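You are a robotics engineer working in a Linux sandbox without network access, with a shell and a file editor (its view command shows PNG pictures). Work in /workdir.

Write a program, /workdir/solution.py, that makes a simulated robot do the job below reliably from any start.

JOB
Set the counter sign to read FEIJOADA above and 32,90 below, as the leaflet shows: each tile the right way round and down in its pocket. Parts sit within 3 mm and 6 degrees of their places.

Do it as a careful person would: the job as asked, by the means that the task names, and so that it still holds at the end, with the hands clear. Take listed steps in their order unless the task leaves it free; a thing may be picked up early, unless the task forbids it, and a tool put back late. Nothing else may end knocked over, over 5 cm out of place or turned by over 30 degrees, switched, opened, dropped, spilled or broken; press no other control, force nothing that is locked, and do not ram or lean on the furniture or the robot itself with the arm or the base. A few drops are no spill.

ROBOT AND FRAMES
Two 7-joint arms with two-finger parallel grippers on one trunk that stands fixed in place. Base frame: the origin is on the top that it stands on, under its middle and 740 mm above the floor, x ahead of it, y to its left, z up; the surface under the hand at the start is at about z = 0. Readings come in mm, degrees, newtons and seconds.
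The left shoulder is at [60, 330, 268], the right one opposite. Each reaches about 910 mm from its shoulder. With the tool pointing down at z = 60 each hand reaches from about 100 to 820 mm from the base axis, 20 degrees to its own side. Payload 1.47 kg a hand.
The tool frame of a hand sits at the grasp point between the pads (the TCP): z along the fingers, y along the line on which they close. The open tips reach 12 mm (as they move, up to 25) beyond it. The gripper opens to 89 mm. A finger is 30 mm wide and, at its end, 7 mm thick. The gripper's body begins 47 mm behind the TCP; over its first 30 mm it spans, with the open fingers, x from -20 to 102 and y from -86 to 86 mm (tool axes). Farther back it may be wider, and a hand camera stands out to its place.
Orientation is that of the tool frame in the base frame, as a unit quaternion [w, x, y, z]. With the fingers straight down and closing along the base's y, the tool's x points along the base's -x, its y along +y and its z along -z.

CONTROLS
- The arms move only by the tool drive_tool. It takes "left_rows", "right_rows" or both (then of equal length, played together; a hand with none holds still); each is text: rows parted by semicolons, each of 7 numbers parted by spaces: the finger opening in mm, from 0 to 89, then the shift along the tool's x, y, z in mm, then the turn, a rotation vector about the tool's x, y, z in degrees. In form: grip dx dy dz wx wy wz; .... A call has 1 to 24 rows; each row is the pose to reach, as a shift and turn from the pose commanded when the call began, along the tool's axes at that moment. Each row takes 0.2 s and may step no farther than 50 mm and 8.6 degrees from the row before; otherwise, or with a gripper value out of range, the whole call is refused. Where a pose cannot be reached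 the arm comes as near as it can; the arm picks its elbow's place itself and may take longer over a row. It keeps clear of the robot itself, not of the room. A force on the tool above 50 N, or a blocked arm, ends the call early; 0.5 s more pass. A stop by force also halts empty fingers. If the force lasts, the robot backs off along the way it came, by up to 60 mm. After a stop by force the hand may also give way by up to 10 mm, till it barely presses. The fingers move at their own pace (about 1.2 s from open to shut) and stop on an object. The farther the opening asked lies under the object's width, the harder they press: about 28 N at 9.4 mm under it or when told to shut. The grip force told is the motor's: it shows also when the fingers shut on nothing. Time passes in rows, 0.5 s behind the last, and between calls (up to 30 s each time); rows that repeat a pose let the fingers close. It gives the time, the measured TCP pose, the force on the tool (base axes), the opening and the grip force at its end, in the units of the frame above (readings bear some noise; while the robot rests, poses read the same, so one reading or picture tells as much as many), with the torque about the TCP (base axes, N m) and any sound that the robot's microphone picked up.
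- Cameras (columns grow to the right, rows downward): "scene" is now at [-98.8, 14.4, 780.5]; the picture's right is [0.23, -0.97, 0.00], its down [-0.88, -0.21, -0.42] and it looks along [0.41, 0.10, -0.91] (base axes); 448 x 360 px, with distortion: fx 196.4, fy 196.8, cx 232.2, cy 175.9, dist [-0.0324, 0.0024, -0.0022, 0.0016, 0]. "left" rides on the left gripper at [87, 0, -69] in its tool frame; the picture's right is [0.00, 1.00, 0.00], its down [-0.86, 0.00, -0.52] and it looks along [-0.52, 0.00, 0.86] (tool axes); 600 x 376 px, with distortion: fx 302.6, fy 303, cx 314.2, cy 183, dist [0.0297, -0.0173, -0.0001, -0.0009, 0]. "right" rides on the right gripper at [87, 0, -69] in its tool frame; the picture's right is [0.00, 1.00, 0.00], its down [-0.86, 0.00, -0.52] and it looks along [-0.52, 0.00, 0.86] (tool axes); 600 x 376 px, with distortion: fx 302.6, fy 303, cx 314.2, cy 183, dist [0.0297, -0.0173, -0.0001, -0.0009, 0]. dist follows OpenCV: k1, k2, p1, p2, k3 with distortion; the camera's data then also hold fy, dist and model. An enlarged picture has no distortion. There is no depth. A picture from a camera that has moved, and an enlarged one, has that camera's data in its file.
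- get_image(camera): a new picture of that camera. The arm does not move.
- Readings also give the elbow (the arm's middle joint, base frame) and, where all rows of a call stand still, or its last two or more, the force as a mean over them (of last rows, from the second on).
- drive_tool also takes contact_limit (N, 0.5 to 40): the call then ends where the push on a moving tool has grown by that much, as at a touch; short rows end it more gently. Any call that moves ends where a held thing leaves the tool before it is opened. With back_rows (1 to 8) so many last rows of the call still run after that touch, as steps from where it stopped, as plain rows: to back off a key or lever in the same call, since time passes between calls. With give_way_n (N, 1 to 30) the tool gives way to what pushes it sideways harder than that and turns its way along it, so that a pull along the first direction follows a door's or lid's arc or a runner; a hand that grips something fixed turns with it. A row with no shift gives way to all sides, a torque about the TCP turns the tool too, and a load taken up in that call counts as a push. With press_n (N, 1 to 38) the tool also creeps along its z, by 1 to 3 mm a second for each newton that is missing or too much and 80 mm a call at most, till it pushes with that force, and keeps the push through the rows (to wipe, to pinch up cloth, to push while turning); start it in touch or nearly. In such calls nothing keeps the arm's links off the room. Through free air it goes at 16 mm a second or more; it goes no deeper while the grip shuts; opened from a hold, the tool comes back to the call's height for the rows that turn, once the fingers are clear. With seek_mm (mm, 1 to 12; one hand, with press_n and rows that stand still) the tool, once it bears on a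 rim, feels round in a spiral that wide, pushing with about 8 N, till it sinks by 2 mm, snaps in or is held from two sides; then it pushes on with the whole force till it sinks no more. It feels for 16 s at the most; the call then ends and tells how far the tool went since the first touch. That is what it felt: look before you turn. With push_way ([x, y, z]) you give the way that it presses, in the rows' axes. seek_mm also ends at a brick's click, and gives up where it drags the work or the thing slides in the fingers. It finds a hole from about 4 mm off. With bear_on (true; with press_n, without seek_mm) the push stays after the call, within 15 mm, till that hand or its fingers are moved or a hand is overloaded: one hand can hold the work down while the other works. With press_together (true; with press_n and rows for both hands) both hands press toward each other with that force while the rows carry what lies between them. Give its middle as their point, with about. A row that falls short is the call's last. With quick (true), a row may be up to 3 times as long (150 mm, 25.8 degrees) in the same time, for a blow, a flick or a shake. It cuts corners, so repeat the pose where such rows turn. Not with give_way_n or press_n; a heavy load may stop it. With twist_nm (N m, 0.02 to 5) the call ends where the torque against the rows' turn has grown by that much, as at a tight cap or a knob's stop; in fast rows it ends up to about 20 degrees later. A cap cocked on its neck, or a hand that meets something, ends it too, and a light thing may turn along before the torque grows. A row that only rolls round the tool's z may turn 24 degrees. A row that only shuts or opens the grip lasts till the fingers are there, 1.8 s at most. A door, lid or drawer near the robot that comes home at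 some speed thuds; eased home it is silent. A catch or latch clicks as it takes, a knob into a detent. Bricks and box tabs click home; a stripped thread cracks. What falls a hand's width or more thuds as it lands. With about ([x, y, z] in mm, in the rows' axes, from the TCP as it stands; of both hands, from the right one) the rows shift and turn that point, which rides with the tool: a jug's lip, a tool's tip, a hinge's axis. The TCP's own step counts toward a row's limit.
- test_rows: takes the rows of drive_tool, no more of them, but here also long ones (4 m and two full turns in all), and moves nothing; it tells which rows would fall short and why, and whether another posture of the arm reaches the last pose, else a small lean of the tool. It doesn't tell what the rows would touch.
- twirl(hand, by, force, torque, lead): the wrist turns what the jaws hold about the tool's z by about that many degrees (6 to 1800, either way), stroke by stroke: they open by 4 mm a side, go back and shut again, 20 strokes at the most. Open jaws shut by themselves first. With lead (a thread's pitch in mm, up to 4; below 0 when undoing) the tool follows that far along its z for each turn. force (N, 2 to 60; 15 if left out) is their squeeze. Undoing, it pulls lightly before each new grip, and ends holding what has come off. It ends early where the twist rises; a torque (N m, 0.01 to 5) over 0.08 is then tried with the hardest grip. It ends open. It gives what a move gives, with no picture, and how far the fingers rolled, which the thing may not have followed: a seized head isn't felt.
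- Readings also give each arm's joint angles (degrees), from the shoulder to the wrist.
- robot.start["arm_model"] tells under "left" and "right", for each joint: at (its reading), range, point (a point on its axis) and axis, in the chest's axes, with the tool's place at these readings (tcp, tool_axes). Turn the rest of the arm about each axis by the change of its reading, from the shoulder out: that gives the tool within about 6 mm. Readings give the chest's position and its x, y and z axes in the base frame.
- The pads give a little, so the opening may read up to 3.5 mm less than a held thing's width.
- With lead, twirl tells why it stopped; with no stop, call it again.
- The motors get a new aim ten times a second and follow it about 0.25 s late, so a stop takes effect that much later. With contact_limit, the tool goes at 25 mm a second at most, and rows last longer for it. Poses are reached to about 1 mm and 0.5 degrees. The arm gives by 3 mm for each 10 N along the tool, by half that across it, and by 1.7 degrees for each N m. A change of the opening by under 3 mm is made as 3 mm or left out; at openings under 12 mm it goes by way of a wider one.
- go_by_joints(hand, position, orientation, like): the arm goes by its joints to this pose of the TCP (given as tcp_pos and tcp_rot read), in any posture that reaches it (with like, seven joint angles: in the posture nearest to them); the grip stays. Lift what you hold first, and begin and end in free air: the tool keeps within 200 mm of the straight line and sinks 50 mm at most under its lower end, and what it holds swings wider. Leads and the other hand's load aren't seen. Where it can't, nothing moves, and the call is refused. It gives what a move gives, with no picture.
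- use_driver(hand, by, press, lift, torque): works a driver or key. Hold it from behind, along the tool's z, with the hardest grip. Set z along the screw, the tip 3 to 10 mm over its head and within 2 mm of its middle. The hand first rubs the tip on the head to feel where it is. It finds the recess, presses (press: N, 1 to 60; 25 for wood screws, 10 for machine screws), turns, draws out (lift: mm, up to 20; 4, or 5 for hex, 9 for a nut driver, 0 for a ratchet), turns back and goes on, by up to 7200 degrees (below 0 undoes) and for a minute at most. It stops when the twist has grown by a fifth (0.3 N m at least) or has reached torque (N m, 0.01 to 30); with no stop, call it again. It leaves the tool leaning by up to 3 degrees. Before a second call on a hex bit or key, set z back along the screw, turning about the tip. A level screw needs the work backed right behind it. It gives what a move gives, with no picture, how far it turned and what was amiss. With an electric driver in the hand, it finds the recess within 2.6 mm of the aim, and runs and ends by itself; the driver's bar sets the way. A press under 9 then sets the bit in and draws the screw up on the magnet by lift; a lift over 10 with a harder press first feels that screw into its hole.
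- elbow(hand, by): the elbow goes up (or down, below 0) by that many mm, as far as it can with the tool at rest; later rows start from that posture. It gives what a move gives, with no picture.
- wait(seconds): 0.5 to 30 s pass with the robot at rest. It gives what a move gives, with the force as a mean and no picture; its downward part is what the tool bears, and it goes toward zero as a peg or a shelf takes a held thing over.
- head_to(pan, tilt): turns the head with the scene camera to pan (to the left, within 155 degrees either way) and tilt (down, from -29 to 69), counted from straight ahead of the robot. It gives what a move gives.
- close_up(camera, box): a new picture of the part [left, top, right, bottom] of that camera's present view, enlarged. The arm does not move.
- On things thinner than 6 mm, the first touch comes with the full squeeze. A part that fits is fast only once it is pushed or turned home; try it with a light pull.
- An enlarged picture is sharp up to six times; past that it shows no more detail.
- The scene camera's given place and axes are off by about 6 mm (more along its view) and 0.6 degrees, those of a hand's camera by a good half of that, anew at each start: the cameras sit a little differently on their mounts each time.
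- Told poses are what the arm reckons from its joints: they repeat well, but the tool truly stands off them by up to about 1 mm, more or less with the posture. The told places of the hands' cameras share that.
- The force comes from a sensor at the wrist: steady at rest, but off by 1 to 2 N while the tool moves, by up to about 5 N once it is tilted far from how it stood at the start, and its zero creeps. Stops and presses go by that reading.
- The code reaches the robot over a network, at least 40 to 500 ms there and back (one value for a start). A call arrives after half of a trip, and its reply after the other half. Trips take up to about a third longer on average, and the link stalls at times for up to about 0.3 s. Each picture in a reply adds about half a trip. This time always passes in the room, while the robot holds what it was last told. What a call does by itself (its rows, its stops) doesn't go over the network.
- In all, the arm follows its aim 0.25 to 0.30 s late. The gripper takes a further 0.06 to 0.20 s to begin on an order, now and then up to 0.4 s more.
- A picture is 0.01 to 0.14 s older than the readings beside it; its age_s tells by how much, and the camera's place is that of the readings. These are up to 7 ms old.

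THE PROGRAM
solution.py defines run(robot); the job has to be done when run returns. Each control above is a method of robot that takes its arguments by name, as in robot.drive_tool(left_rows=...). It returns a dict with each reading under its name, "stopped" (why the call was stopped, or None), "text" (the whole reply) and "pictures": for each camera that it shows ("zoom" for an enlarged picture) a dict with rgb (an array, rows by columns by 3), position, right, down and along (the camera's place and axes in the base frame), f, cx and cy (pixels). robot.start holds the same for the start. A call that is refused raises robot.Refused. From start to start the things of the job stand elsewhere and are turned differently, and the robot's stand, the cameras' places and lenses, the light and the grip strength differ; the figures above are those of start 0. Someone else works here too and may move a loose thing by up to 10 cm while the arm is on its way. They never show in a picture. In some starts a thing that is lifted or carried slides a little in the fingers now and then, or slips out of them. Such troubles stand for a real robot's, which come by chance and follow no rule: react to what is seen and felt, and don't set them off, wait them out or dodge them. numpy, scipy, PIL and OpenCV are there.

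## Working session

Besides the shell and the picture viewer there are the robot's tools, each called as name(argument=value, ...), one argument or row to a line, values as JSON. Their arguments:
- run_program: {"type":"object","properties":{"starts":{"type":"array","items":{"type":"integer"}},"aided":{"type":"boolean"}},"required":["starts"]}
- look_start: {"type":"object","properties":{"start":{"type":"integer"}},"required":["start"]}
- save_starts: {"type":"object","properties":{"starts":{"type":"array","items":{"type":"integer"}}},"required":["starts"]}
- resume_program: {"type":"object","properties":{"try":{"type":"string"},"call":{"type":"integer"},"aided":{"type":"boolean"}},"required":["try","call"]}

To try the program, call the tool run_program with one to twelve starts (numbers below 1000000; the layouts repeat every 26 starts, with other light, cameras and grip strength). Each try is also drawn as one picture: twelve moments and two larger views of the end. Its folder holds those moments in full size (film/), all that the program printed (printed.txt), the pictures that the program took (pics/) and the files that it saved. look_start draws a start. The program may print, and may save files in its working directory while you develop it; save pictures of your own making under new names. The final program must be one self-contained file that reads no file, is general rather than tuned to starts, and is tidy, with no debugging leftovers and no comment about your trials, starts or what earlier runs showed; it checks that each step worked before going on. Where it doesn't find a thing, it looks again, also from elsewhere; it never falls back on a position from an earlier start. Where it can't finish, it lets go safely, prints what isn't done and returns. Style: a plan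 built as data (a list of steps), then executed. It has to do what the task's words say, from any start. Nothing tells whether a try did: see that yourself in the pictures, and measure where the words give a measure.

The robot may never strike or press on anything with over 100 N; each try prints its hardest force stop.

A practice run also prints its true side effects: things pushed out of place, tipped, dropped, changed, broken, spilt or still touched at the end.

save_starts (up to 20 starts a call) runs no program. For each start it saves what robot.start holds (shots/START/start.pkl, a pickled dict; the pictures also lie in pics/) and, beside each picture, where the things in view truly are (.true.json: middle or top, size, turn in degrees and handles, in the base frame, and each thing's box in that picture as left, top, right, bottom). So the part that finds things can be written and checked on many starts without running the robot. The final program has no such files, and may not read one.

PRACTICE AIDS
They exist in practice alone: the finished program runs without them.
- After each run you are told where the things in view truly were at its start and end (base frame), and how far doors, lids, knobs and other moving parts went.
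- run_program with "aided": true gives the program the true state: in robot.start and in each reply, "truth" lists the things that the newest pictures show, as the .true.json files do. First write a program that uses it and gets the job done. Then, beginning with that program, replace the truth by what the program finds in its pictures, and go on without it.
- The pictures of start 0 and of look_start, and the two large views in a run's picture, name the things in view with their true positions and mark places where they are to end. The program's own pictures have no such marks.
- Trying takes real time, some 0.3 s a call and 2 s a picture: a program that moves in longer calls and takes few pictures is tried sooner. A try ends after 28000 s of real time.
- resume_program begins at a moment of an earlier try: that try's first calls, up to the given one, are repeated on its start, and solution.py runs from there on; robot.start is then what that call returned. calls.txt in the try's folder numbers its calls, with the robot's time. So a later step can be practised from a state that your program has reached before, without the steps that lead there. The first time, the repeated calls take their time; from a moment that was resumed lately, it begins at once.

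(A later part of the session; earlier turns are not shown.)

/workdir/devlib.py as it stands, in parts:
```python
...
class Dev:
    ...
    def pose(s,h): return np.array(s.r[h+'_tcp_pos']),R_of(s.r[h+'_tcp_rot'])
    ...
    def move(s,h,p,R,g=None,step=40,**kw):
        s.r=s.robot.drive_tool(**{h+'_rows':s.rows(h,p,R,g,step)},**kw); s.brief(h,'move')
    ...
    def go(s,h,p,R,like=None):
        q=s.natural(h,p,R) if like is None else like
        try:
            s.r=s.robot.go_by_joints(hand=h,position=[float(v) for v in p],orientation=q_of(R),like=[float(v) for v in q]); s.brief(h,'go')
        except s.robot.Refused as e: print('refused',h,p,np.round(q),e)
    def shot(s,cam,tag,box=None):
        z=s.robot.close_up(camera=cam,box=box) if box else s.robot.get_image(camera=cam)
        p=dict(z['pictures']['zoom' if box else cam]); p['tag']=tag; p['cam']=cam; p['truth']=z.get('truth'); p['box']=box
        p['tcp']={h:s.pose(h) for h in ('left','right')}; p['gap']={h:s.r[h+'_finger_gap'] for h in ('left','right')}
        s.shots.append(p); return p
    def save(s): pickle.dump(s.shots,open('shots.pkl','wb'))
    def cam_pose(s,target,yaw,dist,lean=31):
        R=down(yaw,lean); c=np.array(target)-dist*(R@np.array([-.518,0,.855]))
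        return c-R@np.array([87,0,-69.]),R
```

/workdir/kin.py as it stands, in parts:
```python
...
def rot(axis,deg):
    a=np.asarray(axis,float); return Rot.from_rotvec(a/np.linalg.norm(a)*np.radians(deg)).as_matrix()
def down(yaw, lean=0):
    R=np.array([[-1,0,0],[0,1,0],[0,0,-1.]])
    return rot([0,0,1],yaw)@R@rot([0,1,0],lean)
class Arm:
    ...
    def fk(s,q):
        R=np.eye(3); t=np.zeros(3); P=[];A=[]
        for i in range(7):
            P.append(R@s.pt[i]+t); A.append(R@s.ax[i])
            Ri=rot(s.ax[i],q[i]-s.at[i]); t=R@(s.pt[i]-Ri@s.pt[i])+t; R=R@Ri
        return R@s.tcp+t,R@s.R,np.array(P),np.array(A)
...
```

View /workdir/view/a.png

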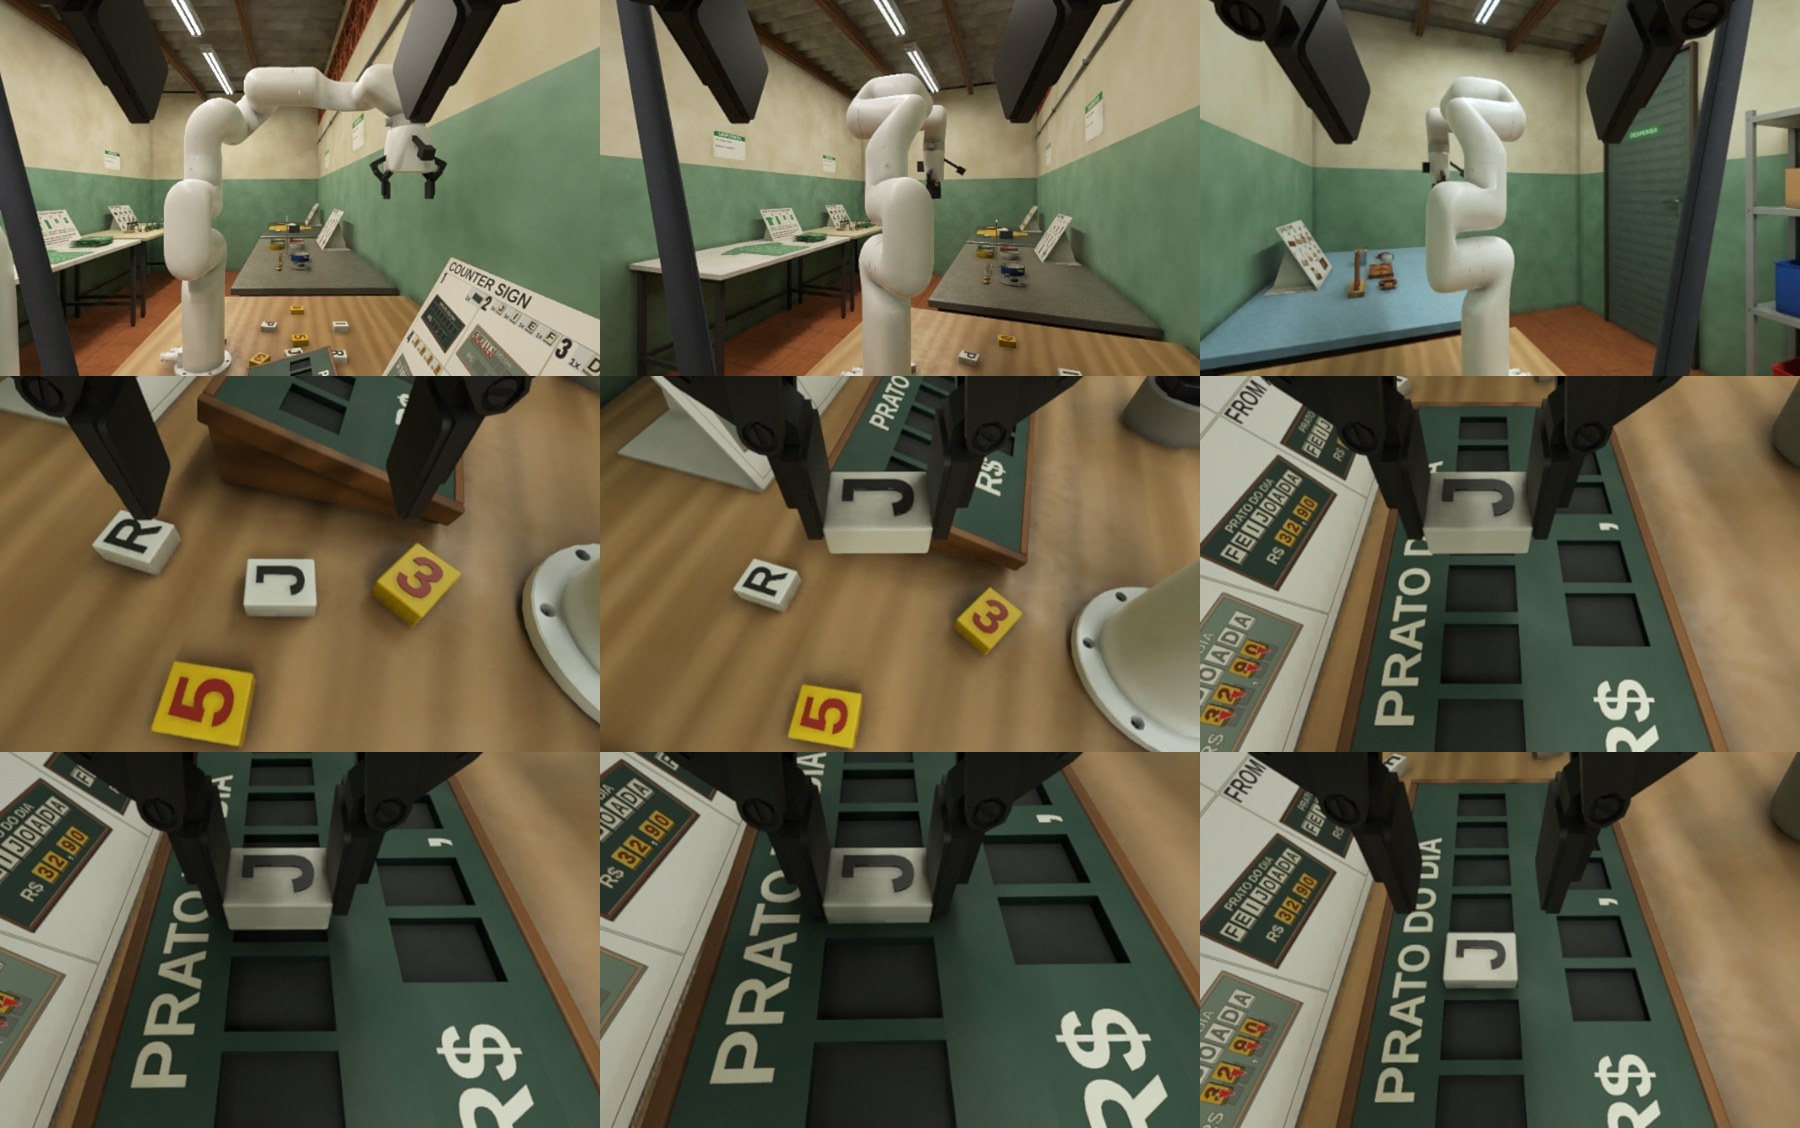

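```bash
cd /workdir; cat > main.py <<'EOF'
def run(robot):
    d=Dev(robot); d.brief=lambda *a:None
    T=robot.start['truth']; sg=[t for t in T if t['name']=='counter sign'][0]['centre']
    def view(h,c,yaw,tilt):
        R=down(yaw,31-tilt); d.go(h,np.array(c)-R@np.array([87,0,-69.]),R)
    try:
        for h,s in (('left',1),('right',-1)):
            p,R=d.pose(h); d.move(h,[min(p[0],400),p[1],380],R)
        for h,s in (('left',1),('right',-1)):
            d.go(h,[380,s*380,400],down(180))
            view(h,[450,s*400,500],180,15); d.shot(h,'front')
            view(h,[170,s*740,480],-90*s,20); d.shot(h,'outer')
            for b in ([60,0,330,170],[290,0,560,170],[60,130,330,300],[290,130,560,300]): d.shot(h,'outerz',b)
        d.r=robot.head_to(pan=float(np.degrees(np.arctan2(sg[1],sg[0]+100))/2),tilt=65); d.shot('scene','scene')
        for v in (80,160):
            for u in (50,170,290): d.shot('scene','scenez',[u,v,u+135,v+108])
        Rs=rot([0,1,0],-15); n=Rs[:,2]; P=np.array([sg[0],sg[1],48])
        for h,s in (('left',1),('right',-1)):
            d.go(h,[380,s*380,400],down(180))
            for yaw in (90*s,-90*s):
                R=Rs@down(yaw); d.go(h,P+n*200+R[:,0]*30,R); d.shot(h,'sign')
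            d.go(h,[380,s*380,400],down(180))
        robot.head_to(pan=150,tilt=0)
    finally: d.save()
EOF
cat kin.py devlib.py main.py > solution.py
```

```text
(no output)
```

run_program(
  starts=[1,5],
  aided=true,
)

```text
start 1: the program ran to its end; ended at 55 s after 41 calls; force stops 0; side effects: none; picture: runs/008_start1/film.png
truly, at the start (base frame, mm): letter f tile middle [457.0, -174.0, 9.0], turned 110.0 degrees; letter e tile middle [255.0, -38.0, 9.0], turned -76.0 degrees; letter i tile middle [462.0, 603.0, 9.0], turned -57.0 degrees; letter j tile middle [281.0, 496.0, 9.0], turned 92.0 degrees; letter o tile middle [369.0, -8.0, 9.0], turned -37.0 degrees; letter a tile middle [199.0, 592.0, 9.0], turned 82.0 degrees; letter d tile middle [338.0, -165.0, 9.0], turned -69.0 degrees; letter a tile middle [294.0, -246.0, 9.0], turned 171.0 degrees; figure two tile middle [297.0, -94.0, 9.0], turned -92.0 degrees; figure nine tile middle [113.0, 49.0, 9.0], turned -29.0 degrees; figure zero tile middle [298.0, 783.0, 9.0], turned 15.0 degrees; counter sign middle [306.0, 250.0, 36.0], turned -90.0 degrees; sign leaflet middle [566.0, 132.0, 133.0], turned -90.0 degrees; letter r tile middle [420.0, 500.0, 9.0], turned -93.0 degrees; figure five tile middle [335.0, 580.0, 9.0], turned -83.0 degrees
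truly, at the end (base frame, mm): letter f tile middle [457.0, -174.0, 9.0], turned 110.0 degrees; letter e tile middle [255.0, -38.0, 9.0], turned -76.0 degrees; letter o tile middle [369.0, -8.0, 9.0], turned -37.0 degrees; letter d tile middle [338.0, -165.0, 9.0], turned -69.0 degrees; letter a tile middle [294.0, -246.0, 9.0], turned 171.0 degrees; figure two tile middle [297.0, -94.0, 9.0], turned -92.0 degrees; figure nine tile middle [113.0, 49.0, 9.0], turned -29.0 degrees; counter sign middle [306.0, 250.0, 36.0], turned -90.0 degrees; sign leaflet middle [566.0, 132.0, 133.0], turned -90.0 degrees

start 5: the program ran to its end; ended at 45 s after 41 calls; force stops 0; side effects: none; picture: runs/008_start5/film.png
truly, at the start (base frame, mm): letter f tile middle [328.0, -108.0, 9.0], turned -41.0 degrees; letter e tile middle [-2.0, 104.0, 9.0], turned -129.0 degrees; letter i tile middle [459.0, 652.0, 9.0], turned 105.0 degrees; letter j tile middle [156.0, 547.0, 9.0], turned 19.0 degrees; letter o tile middle [313.0, 68.0, 9.0], turned -118.0 degrees; letter a tile middle [137.0, 636.0, 9.0], turned -133.0 degrees; letter d tile middle [197.0, -68.0, 9.0], turned 97.0 degrees; letter a tile middle [129.0, -170.0, 9.0], turned -93.0 degrees; figure three tile middle [103.0, 425.0, 9.0], turned -8.0 degrees; figure two tile middle [299.0, -40.0, 9.0], turned -34.0 degrees; figure nine tile middle [80.0, -108.0, 9.0], turned 6.0 degrees; figure zero tile middle [370.0, 736.0, 9.0], turned 49.0 degrees; letter p tile middle [200.0, 710.0, 9.0], turned -100.0 degrees; figure five tile middle [285.0, 630.0, 9.0], turned -83.0 degrees; sign leaflet middle [562.0, 264.0, 133.0], turned -86.0 degrees; counter sign middle [256.0, 300.0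, 36.0], turned -90.0 degrees
truly, at the end (base frame, mm): letter f tile middle [328.0, -108.0, 9.0], turned -41.0 degrees; letter e tile middle [-2.0, 104.0, 9.0], turned -129.0 degrees; letter i tile middle [459.0, 652.0, 9.0], turned 105.0 degrees; letter j tile middle [156.0, 547.0, 9.0], turned 19.0 degrees; letter o tile middle [313.0, 68.0, 9.0], turned -118.0 degrees; letter a tile middle [137.0, 636.0, 9.0], turned -133.0 degrees; letter d tile middle [197.0, -68.0, 9.0], turned 97.0 degrees; letter a tile middle [129.0, -170.0, 9.0], turned -93.0 degrees; figure three tile middle [103.0, 425.0, 9.0], turned -8.0 degrees; figure two tile middle [299.0, -40.0, 9.0], turned -34.0 degrees; figure nine tile middle [80.0, -108.0, 9.0], turned 6.0 degrees; figure zero tile middle [370.0, 736.0, 9.0], turned 49.0 degrees; sign leaflet middle [562.0, 264.0, 133.0], turned -86.0 degrees; counter sign middle [256.0, 300.0, 36.0], turned -90.0 degrees; letter r tile middle [370.0, 550.0, 9.0], turned -93.0 degrees
refused left [204.23619098 330.         241.18516526] [ -0. -97.   0. 170.   0.  92.  90.] it found no way there; nothing moved
refused right [204.23619098 330.         241.18516526] [ 83.  43.   0.  54. -15.  81.  -5.] it found no way there; nothing moved
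refused right [204.23619098 270.         241.18516526] [ 82.  27.   0.  80. -16.  71. 177.] it found no way there; nothing moved
```

```bash
cd /workdir; python3 -c "
import pickle,cv2,numpy as np
S=pickle.load(open('runs/008_start5/shots.pkl','rb'))
print([s['tag'] for s in S])
a=[cv2.resize(s['rgb'],(400,250),interpolation=cv2.INTER_AREA) for s in S if s['tag'] in('front','outer','scene','sign','scenez')][:12]
m=np.vstack([np.hstack(a[i*4:i*4+4]) for i in range(3)])
cv2.imwrite('view/a.png',m[:,:,::-1])
"
```

```text
['front', 'outer', 'outerz', 'outerz', 'outerz', 'outerz', 'front', 'outer', 'outerz', 'outerz', 'outerz', 'outerz', 'scene', 'scenez', 'scenez', 'scenez', 'scenez', 'scenez', 'scenez', 'sign', 'sign', 'sign', 'sign']
```

View /workdir/view/a.png

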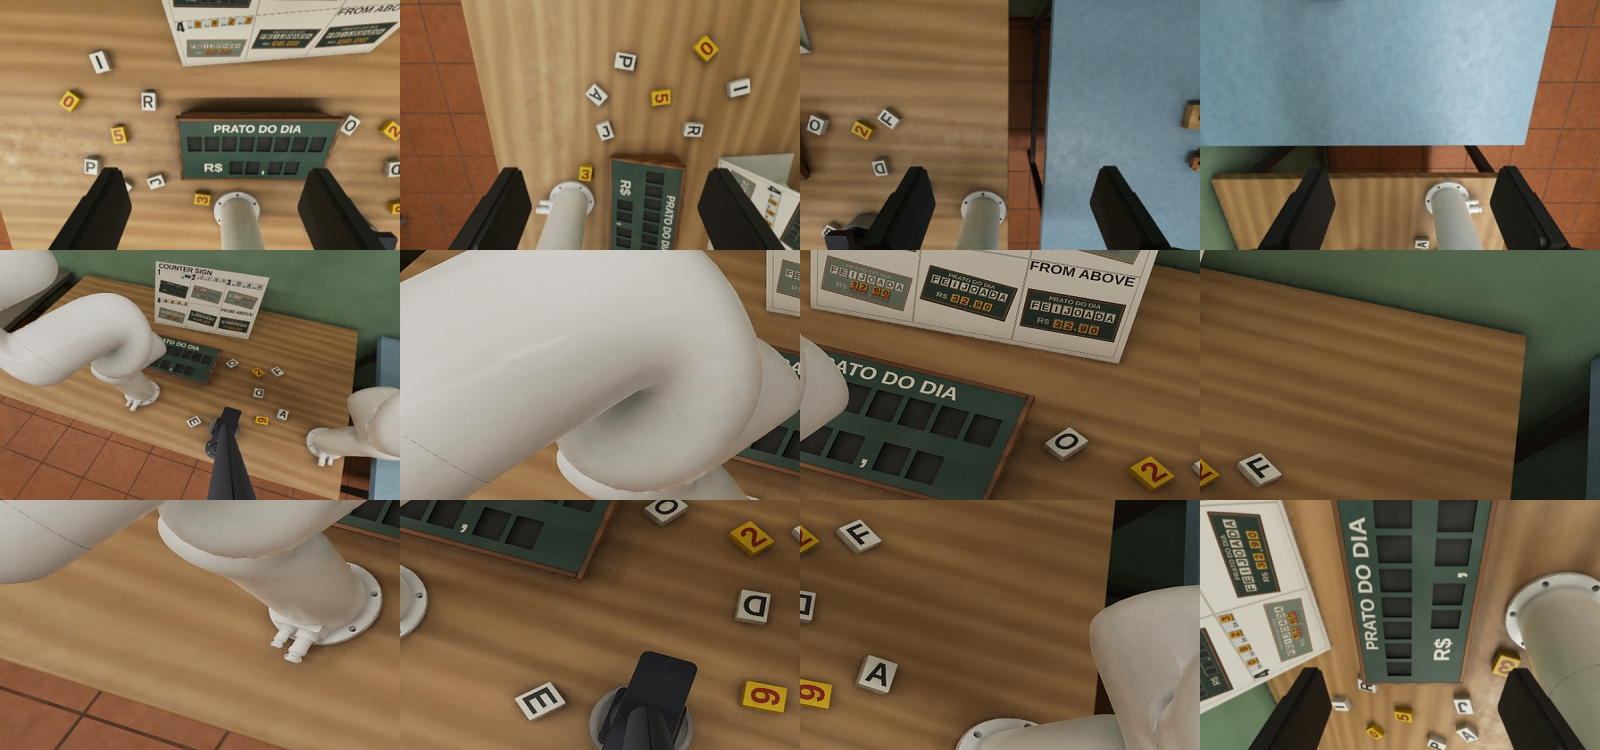

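```bash
cd /workdir; cat > main.py <<'EOF'
def run(robot):
    d=Dev(robot); d.brief=lambda *a:None
    T=robot.start['truth']; sg=[t for t in T if t['name']=='counter sign'][0]['centre']
    def view(h,c,yaw,tilt):
        R=down(yaw,31-tilt); d.go(h,np.array(c)-R@np.array([87,0,-69.]),R)
    def goq(h,q):
        p,R,_,_=d.arm[h].fk(q); d.go(h,p,R,like=q)
    try:
        for h,s in (('left',1),('right',-1)):
            p,R=d.pose(h); d.move(h,[min(p[0],400),p[1],380],R)
        for h,s in (('right',-1),('left',1)):
            d.go(h,[380,s*380,400],down(180))
        for h,s in (('right',-1),('left',1)):
            nine=[t for t in T if 'nine' in t['name']]
            if h=='right' and nine and 260<nine[0]['centre'][0]<270:
                p,R=d.cam_pose([*nine[0]['centre'][:2],18],180,260,31); d.go(h,p,R)
                d.shot(h,'tile 9',[264,152,364,215]); d.shot(h,'tilew 9',[234,133,394,233])
            view(h,[470,s*330,500],180,15); d.shot(h,'front')
            view(h,[170,s*640,480],-90*s,15); d.shot(h,'outer')
            goq(h,[-125,-10,0,105,0,85,0])
        d.r=robot.head_to(pan=0,tilt=65); d.shot('scene','scene')
        for u in (110,220): d.shot('scene','scenez',[u,160,u+135,268])
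    finally: d.save()
EOF
cat kin.py devlib.py main.py > solution.py
```

```text
(no output)
```

run_program(
  starts=[0,2,3,4,6,7,8,9,10,11,12,13],
  aided=true,
)

```text
start 0: the program ran to its end; ended at 29 s after 18 calls; force stops 0; side effects: none; picture: runs/009_start0/film.png
truly, at the start (base frame, mm): letter f tile middle [427.0, -250.0, 9.0], turned 137.0 degrees; letter e tile middle [144.0, -142.0, 9.0], turned 133.0 degrees; letter i tile middle [406.0, 511.0, 9.0], turned -89.0 degrees; letter j tile middle [268.0, 357.0, 9.0], turned -74.0 degrees; letter o tile middle [204.0, -203.0, 9.0], turned -5.0 degrees; letter d tile middle [384.0, -382.0, 9.0], turned -142.0 degrees; letter a tile middle [168.0, -317.0, 9.0], turned -77.0 degrees; figure three tile middle [189.0, 331.0, 9.0], turned 149.0 degrees; figure two tile middle [316.0, -125.0, 9.0], turned -145.0 degrees; figure nine tile middle [101.0, -251.0, 9.0], turned -82.0 degrees; figure zero tile middle [285.0, 633.0, 9.0], turned 93.0 degrees; sign leaflet middle [516.0, 33.0, 133.0], turned -93.0 degrees; counter sign middle [256.0, 100.0, 36.0], turned -90.0 degrees; letter r tile middle [370.0, 350.0, 9.0], turned -93.0 degrees; figure five tile middle [285.0, 430.0, 9.0], turned -83.0 degrees
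truly, at the end (base frame, mm): letter f tile middle [427.0, -250.0, 9.0], turned 137.0 degrees; letter e tile middle [144.0, -142.0, 9.0], turned 133.0 degrees; letter i tile middle [406.0, 511.0, 9.0], turned -89.0 degrees; letter j tile middle [268.0, 357.0, 9.0], turned -74.0 degrees; letter o tile middle [204.0, -203.0, 9.0], turned -5.0 degrees; letter a tile middle [68.0, 422.0, 9.0], turned -41.0 degrees; letter d tile middle [384.0, -382.0, 9.0], turned -142.0 degrees; letter a tile middle [168.0, -317.0, 9.0], turned -77.0 degrees; figure three tile middle [189.0, 331.0, 9.0], turned 149.0 degrees; figure two tile middle [316.0, -125.0, 9.0], turned -145.0 degrees; figure nine tile middle [101.0, -251.0, 9.0], turned -82.0 degrees; figure zero tile middle [285.0, 633.0, 9.0], turned 93.0 degrees

start 2: the program ran to its end; ended at 31 s after 21 calls; force stops 0; side effects: none; picture: runs/009_start2/film.png
truly, at the start (base frame, mm): letter f tile middle [453.0, -297.0, 9.0], turned 148.0 degrees; letter e tile middle [120.0, -137.0, 9.0], turned 172.0 degrees; letter i tile middle [494.0, 454.0, 9.0], turned -139.0 degrees; letter j tile middle [310.0, 351.0, 9.0], turned -83.0 degrees; letter o tile middle [361.0, -138.0, 9.0], turned 84.0 degrees; letter d tile middle [256.0, -283.0, 9.0], turned 134.0 degrees; letter a tile middle [105.0, -244.0, 9.0], turned -60.0 degrees; figure three tile middle [176.0, 349.0, 9.0], turned -98.0 degrees; figure two tile middle [333.0, -208.0, 9.0], turned 9.0 degrees; figure nine tile middle [265.0, -198.0, 9.0], turned -78.0 degrees; figure zero tile middle [247.0, 582.0, 9.0], turned -124.0 degrees; counter sign middle [306.0, 100.0, 36.0], turned -90.0 degrees; sign leaflet middle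 [590.0, 26.0, 133.0], turned -81.0 degrees; letter r tile middle [420.0, 350.0, 9.0], turned -93.0 degrees
truly, at the end (base frame, mm): letter f tile middle [453.0, -297.0, 9.0], turned 148.0 degrees; letter e tile middle [120.0, -137.0, 9.0], turned 172.0 degrees; letter i tile middle [494.0, 454.0, 9.0], turned -139.0 degrees; letter j tile middle [310.0, 351.0, 9.0], turned -83.0 degrees; letter o tile middle [361.0, -138.0, 9.0], turned 84.0 degrees; letter a tile middle [158.0, 427.0, 9.0], turned -131.0 degrees; letter d tile middle [256.0, -283.0, 9.0], turned 134.0 degrees; letter a tile middle [105.0, -244.0, 9.0], turned -60.0 degrees; figure three tile middle [176.0, 349.0, 9.0], turned -98.0 degrees; figure two tile middle [333.0, -208.0, 9.0], turned 9.0 degrees; figure nine tile middle [265.0, -198.0, 9.0], turned -78.0 degrees; figure zero tile middle [247.0, 582.0, 9.0], turned -124.0 degrees

start 3: the program ran to its end; ended at 27 s after 21 calls; force stops 0; side effects: none; picture: runs/009_start3/film.png
truly, at the start (base frame, mm): letter f tile middle [455.0, -197.0, 9.0], turned 33.0 degrees; letter e tile middle [174.0, -146.0, 9.0], turned 110.0 degrees; letter i tile middle [551.0, 439.0, 9.0], turned -48.0 degrees; letter j tile middle [216.0, 384.0, 9.0], turned 90.0 degrees; letter o tile middle [285.0, -104.0, 9.0], turned -95.0 degrees; letter d tile middle [528.0, -252.0, 9.0], turned -103.0 degrees; letter a tile middle [343.0, -307.0, 9.0], turned 142.0 degrees; figure three tile middle [247.0, 478.0, 9.0], turned 157.0 degrees; figure two tile middle [384.0, -188.0, 9.0], turned -179.0 degrees; figure nine tile middle [267.0, -246.0, 9.0], turned -85.0 degrees; figure zero tile middle [348.0, 548.0, 9.0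], turned -87.0 degrees; sign leaflet middle [606.0, 132.0, 133.0], turned -79.0 degrees; counter sign middle [306.0, 150.0, 36.0], turned -90.0 degrees; letter r tile middle [420.0, 400.0, 9.0], turned -93.0 degrees; figure five tile middle [335.0, 480.0, 9.0], turned -83.0 degrees
truly, at the end (base frame, mm): letter f tile middle [455.0, -197.0, 9.0], turned 33.0 degrees; letter e tile middle [174.0, -146.0, 9.0], turned 110.0 degrees; letter i tile middle [551.0, 439.0, 9.0], turned -48.0 degrees; letter j tile middle [216.0, 384.0, 9.0], turned 90.0 degrees; letter o tile middle [285.0, -104.0, 9.0], turned -95.0 degrees; letter a tile middle [85.0, 518.0, 9.0], turned -83.0 degrees; letter d tile middle [528.0, -252.0, 9.0], turned -103.0 degrees; letter a tile middle [343.0, -307.0, 9.0], turned 142.0 degrees; figure three tile middle [247.0, 478.0, 9.0], turned 157.0 degrees; figure two tile middle [384.0, -188.0, 9.0], turned -179.0 degrees; figure nine tile middle [267.0, -246.0, 9.0], turned -85.0 degrees; figure zero tile middle [348.0, 548.0, 9.0], turned -87.0 degrees
refused right [ 228.91440001 -246.          173.96076261] [  64. -113.    0.  188.  -27.   90.   60.] it found no way there; nothing moved

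start 4: the program ran to its end; ended at 23 s after 18 calls; force stops 0; side effects: none; picture: runs/009_start4/film.png
truly, at the start (base frame, mm): letter f tile middle [524.0, -288.0, 9.0], turned -129.0 degrees; letter e tile middle [132.0, -101.0, 9.0], turned 105.0 degrees; letter i tile middle [564.0, 317.0, 9.0], turned -5.0 degrees; letter j tile middle [243.0, 308.0, 9.0], turned -96.0 degrees; letter o tile middle [358.0, -223.0, 9.0], turned -63.0 degrees; letter a tile middle [328.0, 315.0, 9.0], turned -168.0 degrees; letter d tile middle [350.0, -471.0, 9.0], turned -121.0 degrees; figure three tile middle [124.0, 208.0, 9.0], turned 130.0 degrees; figure two tile middle [400.0, -320.0, 9.0], turned 173.0 degrees; figure nine tile middle [275.0, -227.0, 9.0], turned -86.0 degrees; figure zero tile middle [502.0, 441.0, 9.0], turned -110.0 degrees; sign leaflet middle [575.0, -18.0, 133.0], turned -92.0 degrees; counter sign middle [306.0, 50.0, 36.0], turned -90.0 degrees; letter r tile middle [420.0, 300.0, 9.0], turned -93.0 degrees
truly, at the end (base frame, mm): letter f tile middle [524.0, -288.0, 9.0], turned -129.0 degrees; letter e tile middle [132.0, -101.0, 9.0], turned 105.0 degrees; letter i tile middle [564.0, 317.0, 9.0], turned -5.0 degrees; letter j tile middle [243.0, 308.0, 9.0], turned -96.0 degrees; letter o tile middle [358.0, -223.0, 9.0], turned -63.0 degrees; letter a tile middle [328.0, 315.0, 9.0], turned -168.0 degrees; letter d tile middle [350.0, -471.0, 9.0], turned -121.0 degrees; letter a tile middle [220.0, -410.0, 9.0], turned 145.0 degrees; figure three tile middle [124.0, 208.0, 9.0], turned 130.0 degrees; figure two tile middle [400.0, -320.0, 9.0], turned 173.0 degrees; figure nine tile middle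 [275.0, -227.0, 9.0], turned -86.0 degrees; figure zero tile middle [502.0, 441.0, 9.0], turned -110.0 degrees

start 6: the program ran to its end; ended at 25 s after 18 calls; force stops 0; side effects: none; picture: runs/009_start6/film.png
truly, at the start (base frame, mm): letter f tile middle [440.0, -286.0, 9.0], turned 17.0 degrees; letter e tile middle [94.0, -203.0, 9.0], turned -164.0 degrees; letter i tile middle [512.0, 323.0, 9.0], turned 160.0 degrees; letter j tile middle [202.0, 235.0, 9.0], turned -25.0 degrees; letter o tile middle [273.0, -224.0, 9.0], turned -121.0 degrees; letter a tile middle [44.0, 234.0, 9.0], turned 75.0 degrees; figure three tile middle [134.0, 222.0, 9.0], turned 54.0 degrees; figure two tile middle [372.0, -321.0, 9.0], turned 63.0 degrees; figure nine tile middle [183.0, -257.0, 9.0], turned -111.0 degrees; figure zero tile middle [437.0, 444.0, 9.0], turned -52.0 degrees; sign leaflet middle [560.0, -18.0, 133.0], turned -84.0 degrees; counter sign middle [256.0, 0.0, 36.0], turned -90.0 degrees; letter r tile middle [370.0, 250.0, 9.0], turned -93.0 degrees
truly, at the end (base frame, mm): letter f tile middle [440.0, -286.0, 9.0], turned 17.0 degrees; letter e tile middle [94.0, -203.0, 9.0], turned -164.0 degrees; letter i tile middle [512.0, 323.0, 9.0], turned 160.0 degrees; letter j tile middle [202.0, 235.0, 9.0], turned -25.0 degrees; letter o tile middle [273.0, -224.0, 9.0], turned -121.0 degrees; letter a tile middle [44.0, 234.0, 9.0], turned 75.0 degrees; letter d tile middle [202.0, -442.0, 9.0], turned 105.0 degrees; letter a tile middle [131.0, -411.0, 9.0], turned 23.0 degrees; figure three tile middle [134.0, 222.0, 9.0], turned 54.0 degrees; figure two tile middle [372.0, -321.0, 9.0], turned 63.0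 degrees; figure nine tile middle [183.0, -257.0, 9.0], turned -111.0 degrees; figure zero tile middle [437.0, 444.0, 9.0], turned -52.0 degrees

start 7: the program ran to its end; ended at 23 s after 18 calls; force stops 0; side effects: none; picture: runs/009_start7/film.png
truly, at the start (base frame, mm): letter f tile middle [477.0, -77.0, 9.0], turned 72.0 degrees; letter e tile middle [213.0, -124.0, 9.0], turned 140.0 degrees; letter i tile middle [500.0, 561.0, 9.0], turned 63.0 degrees; letter o tile middle [372.0, -2.0, 9.0], turned -156.0 degrees; letter a tile middle [356.0, 520.0, 9.0], turned -91.0 degrees; letter d tile middle [479.0, -249.0, 9.0], turned 74.0 degrees; letter a tile middle [164.0, -218.0, 9.0], turned 93.0 degrees; figure two tile middle [312.0, -87.0, 9.0], turned 39.0 degrees; figure nine tile middle [251.0, 31.0, 9.0], turned -70.0 degrees; figure zero tile middle [413.0, 597.0, 9.0], turned -88.0 degrees; sign leaflet middle [556.0, 246.0, 133.0], turned -86.0 degrees; counter sign middle [306.0, 250.0, 36.0], turned -90.0 degrees; letter r tile middle [420.0, 500.0, 9.0], turned -93.0 degrees; figure five tile middle [335.0, 580.0, 9.0], turned -83.0 degrees
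truly, at the end (base frame, mm): letter f tile middle [477.0, -77.0, 9.0], turned 72.0 degrees; letter e tile middle [213.0, -124.0, 9.0], turned 140.0 degrees; letter i tile middle [500.0, 561.0, 9.0], turned 63.0 degrees; letter j tile middle [224.0, 517.0, 9.0], turned -128.0 degrees; letter o tile middle [372.0, -2.0, 9.0], turned -156.0 degrees; letter a tile middle [356.0, 520.0, 9.0], turned -91.0 degrees; letter d tile middle [479.0, -249.0, 9.0], turned 74.0 degrees; letter a tile middle [164.0, -218.0, 9.0], turned 93.0 degrees; figure three tile middle [133.0, 519.0, 9.0], turned -8.0 degrees; figure two tile middle [312.0, -87.0, 9.0], turned 39.0 degrees; figure nine tile middle [251.0, 31.0, 9.0], turned -70.0 degrees; figure zero tile middle [413.0, 597.0, 9.0], turned -88.0 degrees

start 8: the program ran to its end; ended at 26 s after 18 calls; force stops 0; side effects: none; picture: runs/009_start8/film.png
truly, at the start (base frame, mm): letter f tile middle [483.0, -256.0, 9.0], turned 42.0 degrees; letter e tile middle [176.0, -148.0, 9.0], turned -159.0 degrees; letter i tile middle [449.0, 383.0, 9.0], turned 44.0 degrees; letter j tile middle [348.0, 230.0, 9.0], turned -174.0 degrees; letter o tile middle [303.0, -237.0, 9.0], turned -148.0 degrees; letter a tile middle [176.0, 317.0, 9.0], turned 36.0 degrees; letter d tile middle [196.0, -238.0, 9.0], turned -178.0 degrees; letter a tile middle [77.0, -243.0, 9.0], turned -26.0 degrees; figure three tile middle [268.0, 238.0, 9.0], turned -28.0 degrees; figure two tile middle [439.0, -326.0, 9.0], turned -172.0 degrees; figure nine tile middle [252.0, -308.0, 9.0], turned 148.0 degrees; figure zero tile middle [355.0, 433.0, 9.0], turned 62.0 degrees; counter sign middle [306.0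, 0.0, 36.0], turned -90.0 degrees; sign leaflet middle [580.0, 32.0, 133.0], turned -85.0 degrees; letter r tile middle [420.0, 250.0, 9.0], turned -93.0 degrees
truly, at the end (base frame, mm): letter f tile middle [483.0, -256.0, 9.0], turned 42.0 degrees; letter e tile middle [176.0, -148.0, 9.0], turned -159.0 degrees; letter i tile middle [449.0, 383.0, 9.0], turned 44.0 degrees; letter j tile middle [348.0, 230.0, 9.0], turned -174.0 degrees; letter o tile middle [303.0, -237.0, 9.0], turned -148.0 degrees; letter a tile middle [176.0, 317.0, 9.0], turned 36.0 degrees; letter d tile middle [196.0, -238.0, 9.0], turned -178.0 degrees; letter a tile middle [77.0, -243.0, 9.0], turned -26.0 degrees; figure three tile middle [268.0, 238.0, 9.0], turned -28.0 degrees; figure two tile middle [439.0, -326.0, 9.0], turned -172.0 degrees; figure nine tile middle [252.0, -308.0, 9.0], turned 148.0 degrees; figure zero tile middle [355.0, 433.0, 9.0], turned 62.0 degrees

start 9: the program ran to its end; ended at 29 s after 18 calls; force stops 0; side effects: none; picture: runs/009_start9/film.png
truly, at the start (base frame, mm): letter f tile middle [423.0, -507.0, 9.0], turned 99.0 degrees; letter e tile middle [176.0, -332.0, 9.0], turned 93.0 degrees; letter i tile middle [557.0, 221.0, 9.0], turned 168.0 degrees; letter j tile middle [266.0, 125.0, 9.0], turned 62.0 degrees; letter o tile middle [314.0, -357.0, 9.0], turned -4.0 degrees; letter a tile middle [70.0, 116.0, 9.0], turned 148.0 degrees; letter d tile middle [254.0, -571.0, 9.0], turned 53.0 degrees; letter a tile middle [74.0, -485.0, 9.0], turned -114.0 degrees; figure three tile middle [109.0, 2.0, 9.0], turned -41.0 degrees; figure two tile middle [338.0, -476.0, 9.0], turned -150.0 degrees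; figure nine tile middle [230.0, -405.0, 9.0], turned 24.0 degrees; figure zero tile middle [380.0, 289.0, 9.0], turned 5.0 degrees; sign leaflet middle [538.0, -193.0, 133.0], turned -106.0 degrees; counter sign middle [256.0, -100.0, 36.0], turned -90.0 degrees; letter r tile middle [370.0, 150.0, 9.0], turned -93.0 degrees; figure five tile middle [285.0, 230.0, 9.0], turned -83.0 degrees
truly, at the end (base frame, mm): letter f tile middle [423.0, -507.0, 9.0], turned 99.0 degrees; letter e tile middle [176.0, -332.0, 9.0], turned 93.0 degrees; letter i tile middle [557.0, 221.0, 9.0], turned 168.0 degrees; letter j tile middle [266.0, 125.0, 9.0], turned 62.0 degrees; letter o tile middle [314.0, -357.0, 9.0], turned -4.0 degrees; letter a tile middle [70.0, 116.0, 9.0], turned 148.0 degrees; letter d tile middle [254.0, -571.0, 9.0], turned 53.0 degrees; letter a tile middle [74.0, -485.0, 9.0], turned -114.0 degrees; figure three tile middle [109.0, 2.0, 9.0], turned -41.0 degrees; figure two tile middle [338.0, -476.0, 9.0], turned -150.0 degrees; figure nine tile middle [230.0, -405.0, 9.0], turned 24.0 degrees; figure zero tile middle [380.0, 289.0, 9.0], turned 5.0 degrees

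start 10: the program ran to its end; ended at 31 s after 18 calls; force stops 0; side effects: none; picture: runs/009_start10/film.png
truly, at the start (base frame, mm): letter f tile middle [462.0, -196.0, 9.0], turned -116.0 degrees; letter e tile middle [144.0, -17.0, 9.0], turned 70.0 degrees; letter i tile middle [493.0, 513.0, 9.0], turned -131.0 degrees; letter j tile middle [346.0, 397.0, 9.0], turned 8.0 degrees; letter o tile middle [402.0, -81.0, 9.0], turned 170.0 degrees; letter d tile middle [271.0, -288.0, 9.0], turned -65.0 degrees; letter a tile middle [240.0, -218.0, 9.0], turned 98.0 degrees; figure three tile middle [181.0, 412.0, 9.0], turned -51.0 degrees; figure two tile middle [315.0, -136.0, 9.0], turned 23.0 degrees; figure nine tile middle [111.0, -219.0, 9.0], turned -56.0 degrees; figure zero tile middle [355.0, 641.0, 9.0], turned 94.0 degrees; counter sign middle [306.0, 150.0, 36.0], turned -90.0 degrees; sign leaflet middle [597.0, 165.0, 133.0], turned -81.0 degrees; letter r tile middle [420.0, 400.0, 9.0], turned -93.0 degrees
truly, at the end (base frame, mm): letter f tile middle [462.0, -196.0, 9.0], turned -116.0 degrees; letter e tile middle [144.0, -17.0, 9.0], turned 70.0 degrees; letter i tile middle [493.0, 513.0, 9.0], turned -131.0 degrees; letter j tile middle [346.0, 397.0, 9.0], turned 8.0 degrees; letter o tile middle [402.0, -81.0, 9.0], turned 170.0 degrees; letter a tile middle [166.0, 509.0, 9.0], turned 66.0 degrees; letter d tile middle [271.0, -288.0, 9.0], turned -65.0 degrees; letter a tile middle [240.0, -218.0, 9.0], turned 98.0 degrees; figure three tile middle [181.0, 412.0, 9.0], turned -51.0 degrees; figure two tile middle [315.0, -136.0, 9.0], turned 23.0 degrees; figure nine tile middle [111.0, -219.0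, 9.0], turned -56.0 degrees; figure zero tile middle [355.0, 641.0, 9.0], turned 94.0 degrees

start 11: the program ran to its end; ended at 24 s after 18 calls; force stops 0; side effects: none; picture: runs/009_start11/film.png
truly, at the start (base frame, mm): letter f tile middle [444.0, -129.0, 9.0], turned -78.0 degrees; letter e tile middle [210.0, -71.0, 9.0], turned -1.0 degrees; letter i tile middle [570.0, 481.0, 9.0], turned -26.0 degrees; letter j tile middle [351.0, 413.0, 9.0], turned -78.0 degrees; letter o tile middle [286.0, -96.0, 9.0], turned -176.0 degrees; letter d tile middle [346.0, -224.0, 9.0], turned 90.0 degrees; letter a tile middle [179.0, -295.0, 9.0], turned -135.0 degrees; figure three tile middle [231.0, 380.0, 9.0], turned -147.0 degrees; figure two tile middle [352.0, -123.0, 9.0], turned -85.0 degrees; figure nine tile middle [202.0, -187.0, 9.0], turned -15.0 degrees; figure zero tile middle [237.0, 497.0, 9.0], turned 94.0 degrees; counter sign middle [306.0, 150.0, 36.0], turned -90.0 degrees; sign leaflet middle [607.0, 130.0, 133.0], turned -96.0 degrees; letter r tile middle [420.0, 400.0, 9.0], turned -93.0 degrees
truly, at the end (base frame, mm): letter f tile middle [444.0, -129.0, 9.0], turned -78.0 degrees; letter e tile middle [210.0, -71.0, 9.0], turned -1.0 degrees; letter i tile middle [570.0, 481.0, 9.0], turned -26.0 degrees; letter j tile middle [351.0, 413.0, 9.0], turned -78.0 degrees; letter o tile middle [286.0, -96.0, 9.0], turned -176.0 degrees; letter a tile middle [96.0, 456.0, 9.0], turned -42.0 degrees; letter d tile middle [346.0, -224.0, 9.0], turned 90.0 degrees; letter a tile middle [179.0, -295.0, 9.0], turned -135.0 degrees; figure three tile middle [231.0, 380.0, 9.0], turned -147.0 degrees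; figure two tile middle [352.0, -123.0, 9.0], turned -85.0 degrees; figure nine tile middle [202.0, -187.0, 9.0], turned -15.0 degrees; figure zero tile middle [237.0, 497.0, 9.0], turned 94.0 degrees

start 12: the program ran to its end; ended at 24 s after 18 calls; force stops 0; side effects: none; picture: runs/009_start12/film.png
truly, at the start (base frame, mm): letter f tile middle [491.0, -152.0, 9.0], turned -1.0 degrees; letter e tile middle [150.0, -71.0, 9.0], turned 43.0 degrees; letter i tile middle [412.0, 394.0, 9.0], turned -149.0 degrees; letter j tile middle [342.0, 308.0, 9.0], turned -9.0 degrees; letter o tile middle [339.0, -218.0, 9.0], turned -166.0 degrees; letter a tile middle [220.0, 334.0, 9.0], turned 99.0 degrees; letter d tile middle [359.0, -383.0, 9.0], turned -112.0 degrees; letter a tile middle [259.0, -220.0, 9.0], turned 68.0 degrees; figure three tile middle [62.0, 245.0, 9.0], turned 1.0 degrees; figure two tile middle [442.0, -213.0, 9.0], turned -10.0 degrees; figure nine tile middle [176.0, -177.0, 9.0], turned -74.0 degrees; figure zero tile middle [406.0, 482.0, 9.0], turned 9.0 degrees; counter sign middle [306.0, 50.0, 36.0], turned -90.0 degrees; sign leaflet middle [607.0, 143.0, 133.0], turned -99.0 degrees; letter r tile middle [420.0, 300.0, 9.0], turned -93.0 degrees
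truly, at the end (base frame, mm): letter f tile middle [491.0, -152.0, 9.0], turned -1.0 degrees; letter e tile middle [150.0, -71.0, 9.0], turned 43.0 degrees; letter i tile middle [412.0, 394.0, 9.0], turned -149.0 degrees; letter j tile middle [342.0, 308.0, 9.0], turned -9.0 degrees; letter o tile middle [339.0, -218.0, 9.0], turned -166.0 degrees; letter a tile middle [220.0, 334.0, 9.0], turned 99.0 degrees; letter d tile middle [359.0, -383.0, 9.0], turned -112.0 degrees; letter a tile middle [259.0, -220.0, 9.0], turned 68.0 degrees; figure three tile middle [62.0, 245.0, 9.0], turned 1.0 degrees; figure two tile middle [442.0, -213.0, 9.0], turned -10.0 degrees; figure nine tile middle [176.0, -177.0, 9.0], turned -74.0 degrees; figure zero tile middle [406.0, 482.0, 9.0], turned 9.0 degrees

start 13: the program ran to its end; ended at 24 s after 18 calls; force stops 0; side effects: none; picture: runs/009_start13/film.png
truly, at the start (base frame, mm): letter f tile middle [492.0, -315.0, 9.0], turned 164.0 degrees; letter e tile middle [237.0, -195.0, 9.0], turned 79.0 degrees; letter i tile middle [556.0, 312.0, 9.0], turned 50.0 degrees; letter j tile middle [278.0, 281.0, 9.0], turned -30.0 degrees; letter o tile middle [367.0, -205.0, 9.0], turned 118.0 degrees; letter a tile middle [194.0, 329.0, 9.0], turned -1.0 degrees; letter d tile middle [350.0, -446.0, 9.0], turned 117.0 degrees; letter a tile middle [278.0, -348.0, 9.0], turned -85.0 degrees; figure three tile middle [97.0, 157.0, 9.0], turned 38.0 degrees; figure two tile middle [401.0, -287.0, 9.0], turned -12.0 degrees; figure nine tile middle [173.0, -311.0, 9.0], turned 157.0 degrees; figure zero tile middle [397.0, 443.0, 9.0], turned -80.0 degrees; counter sign middle [306.0,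 50.0, 36.0], turned -90.0 degrees; sign leaflet middle [569.0, -2.0, 133.0], turned -84.0 degrees
truly, at the end (base frame, mm): letter f tile middle [492.0, -315.0, 9.0], turned 164.0 degrees; letter e tile middle [237.0, -195.0, 9.0], turned 79.0 degrees; letter i tile middle [556.0, 312.0, 9.0], turned 50.0 degrees; letter j tile middle [278.0, 281.0, 9.0], turned -30.0 degrees; letter o tile middle [367.0, -205.0, 9.0], turned 118.0 degrees; letter a tile middle [194.0, 329.0, 9.0], turned -1.0 degrees; letter d tile middle [350.0, -446.0, 9.0], turned 117.0 degrees; letter a tile middle [278.0, -348.0, 9.0], turned -85.0 degrees; figure three tile middle [97.0, 157.0, 9.0], turned 38.0 degrees; figure two tile middle [401.0, -287.0, 9.0], turned -12.0 degrees; figure nine tile middle [173.0, -311.0, 9.0], turned 157.0 degrees; figure zero tile middle [397.0, 443.0, 9.0], turned -80.0 degrees
```

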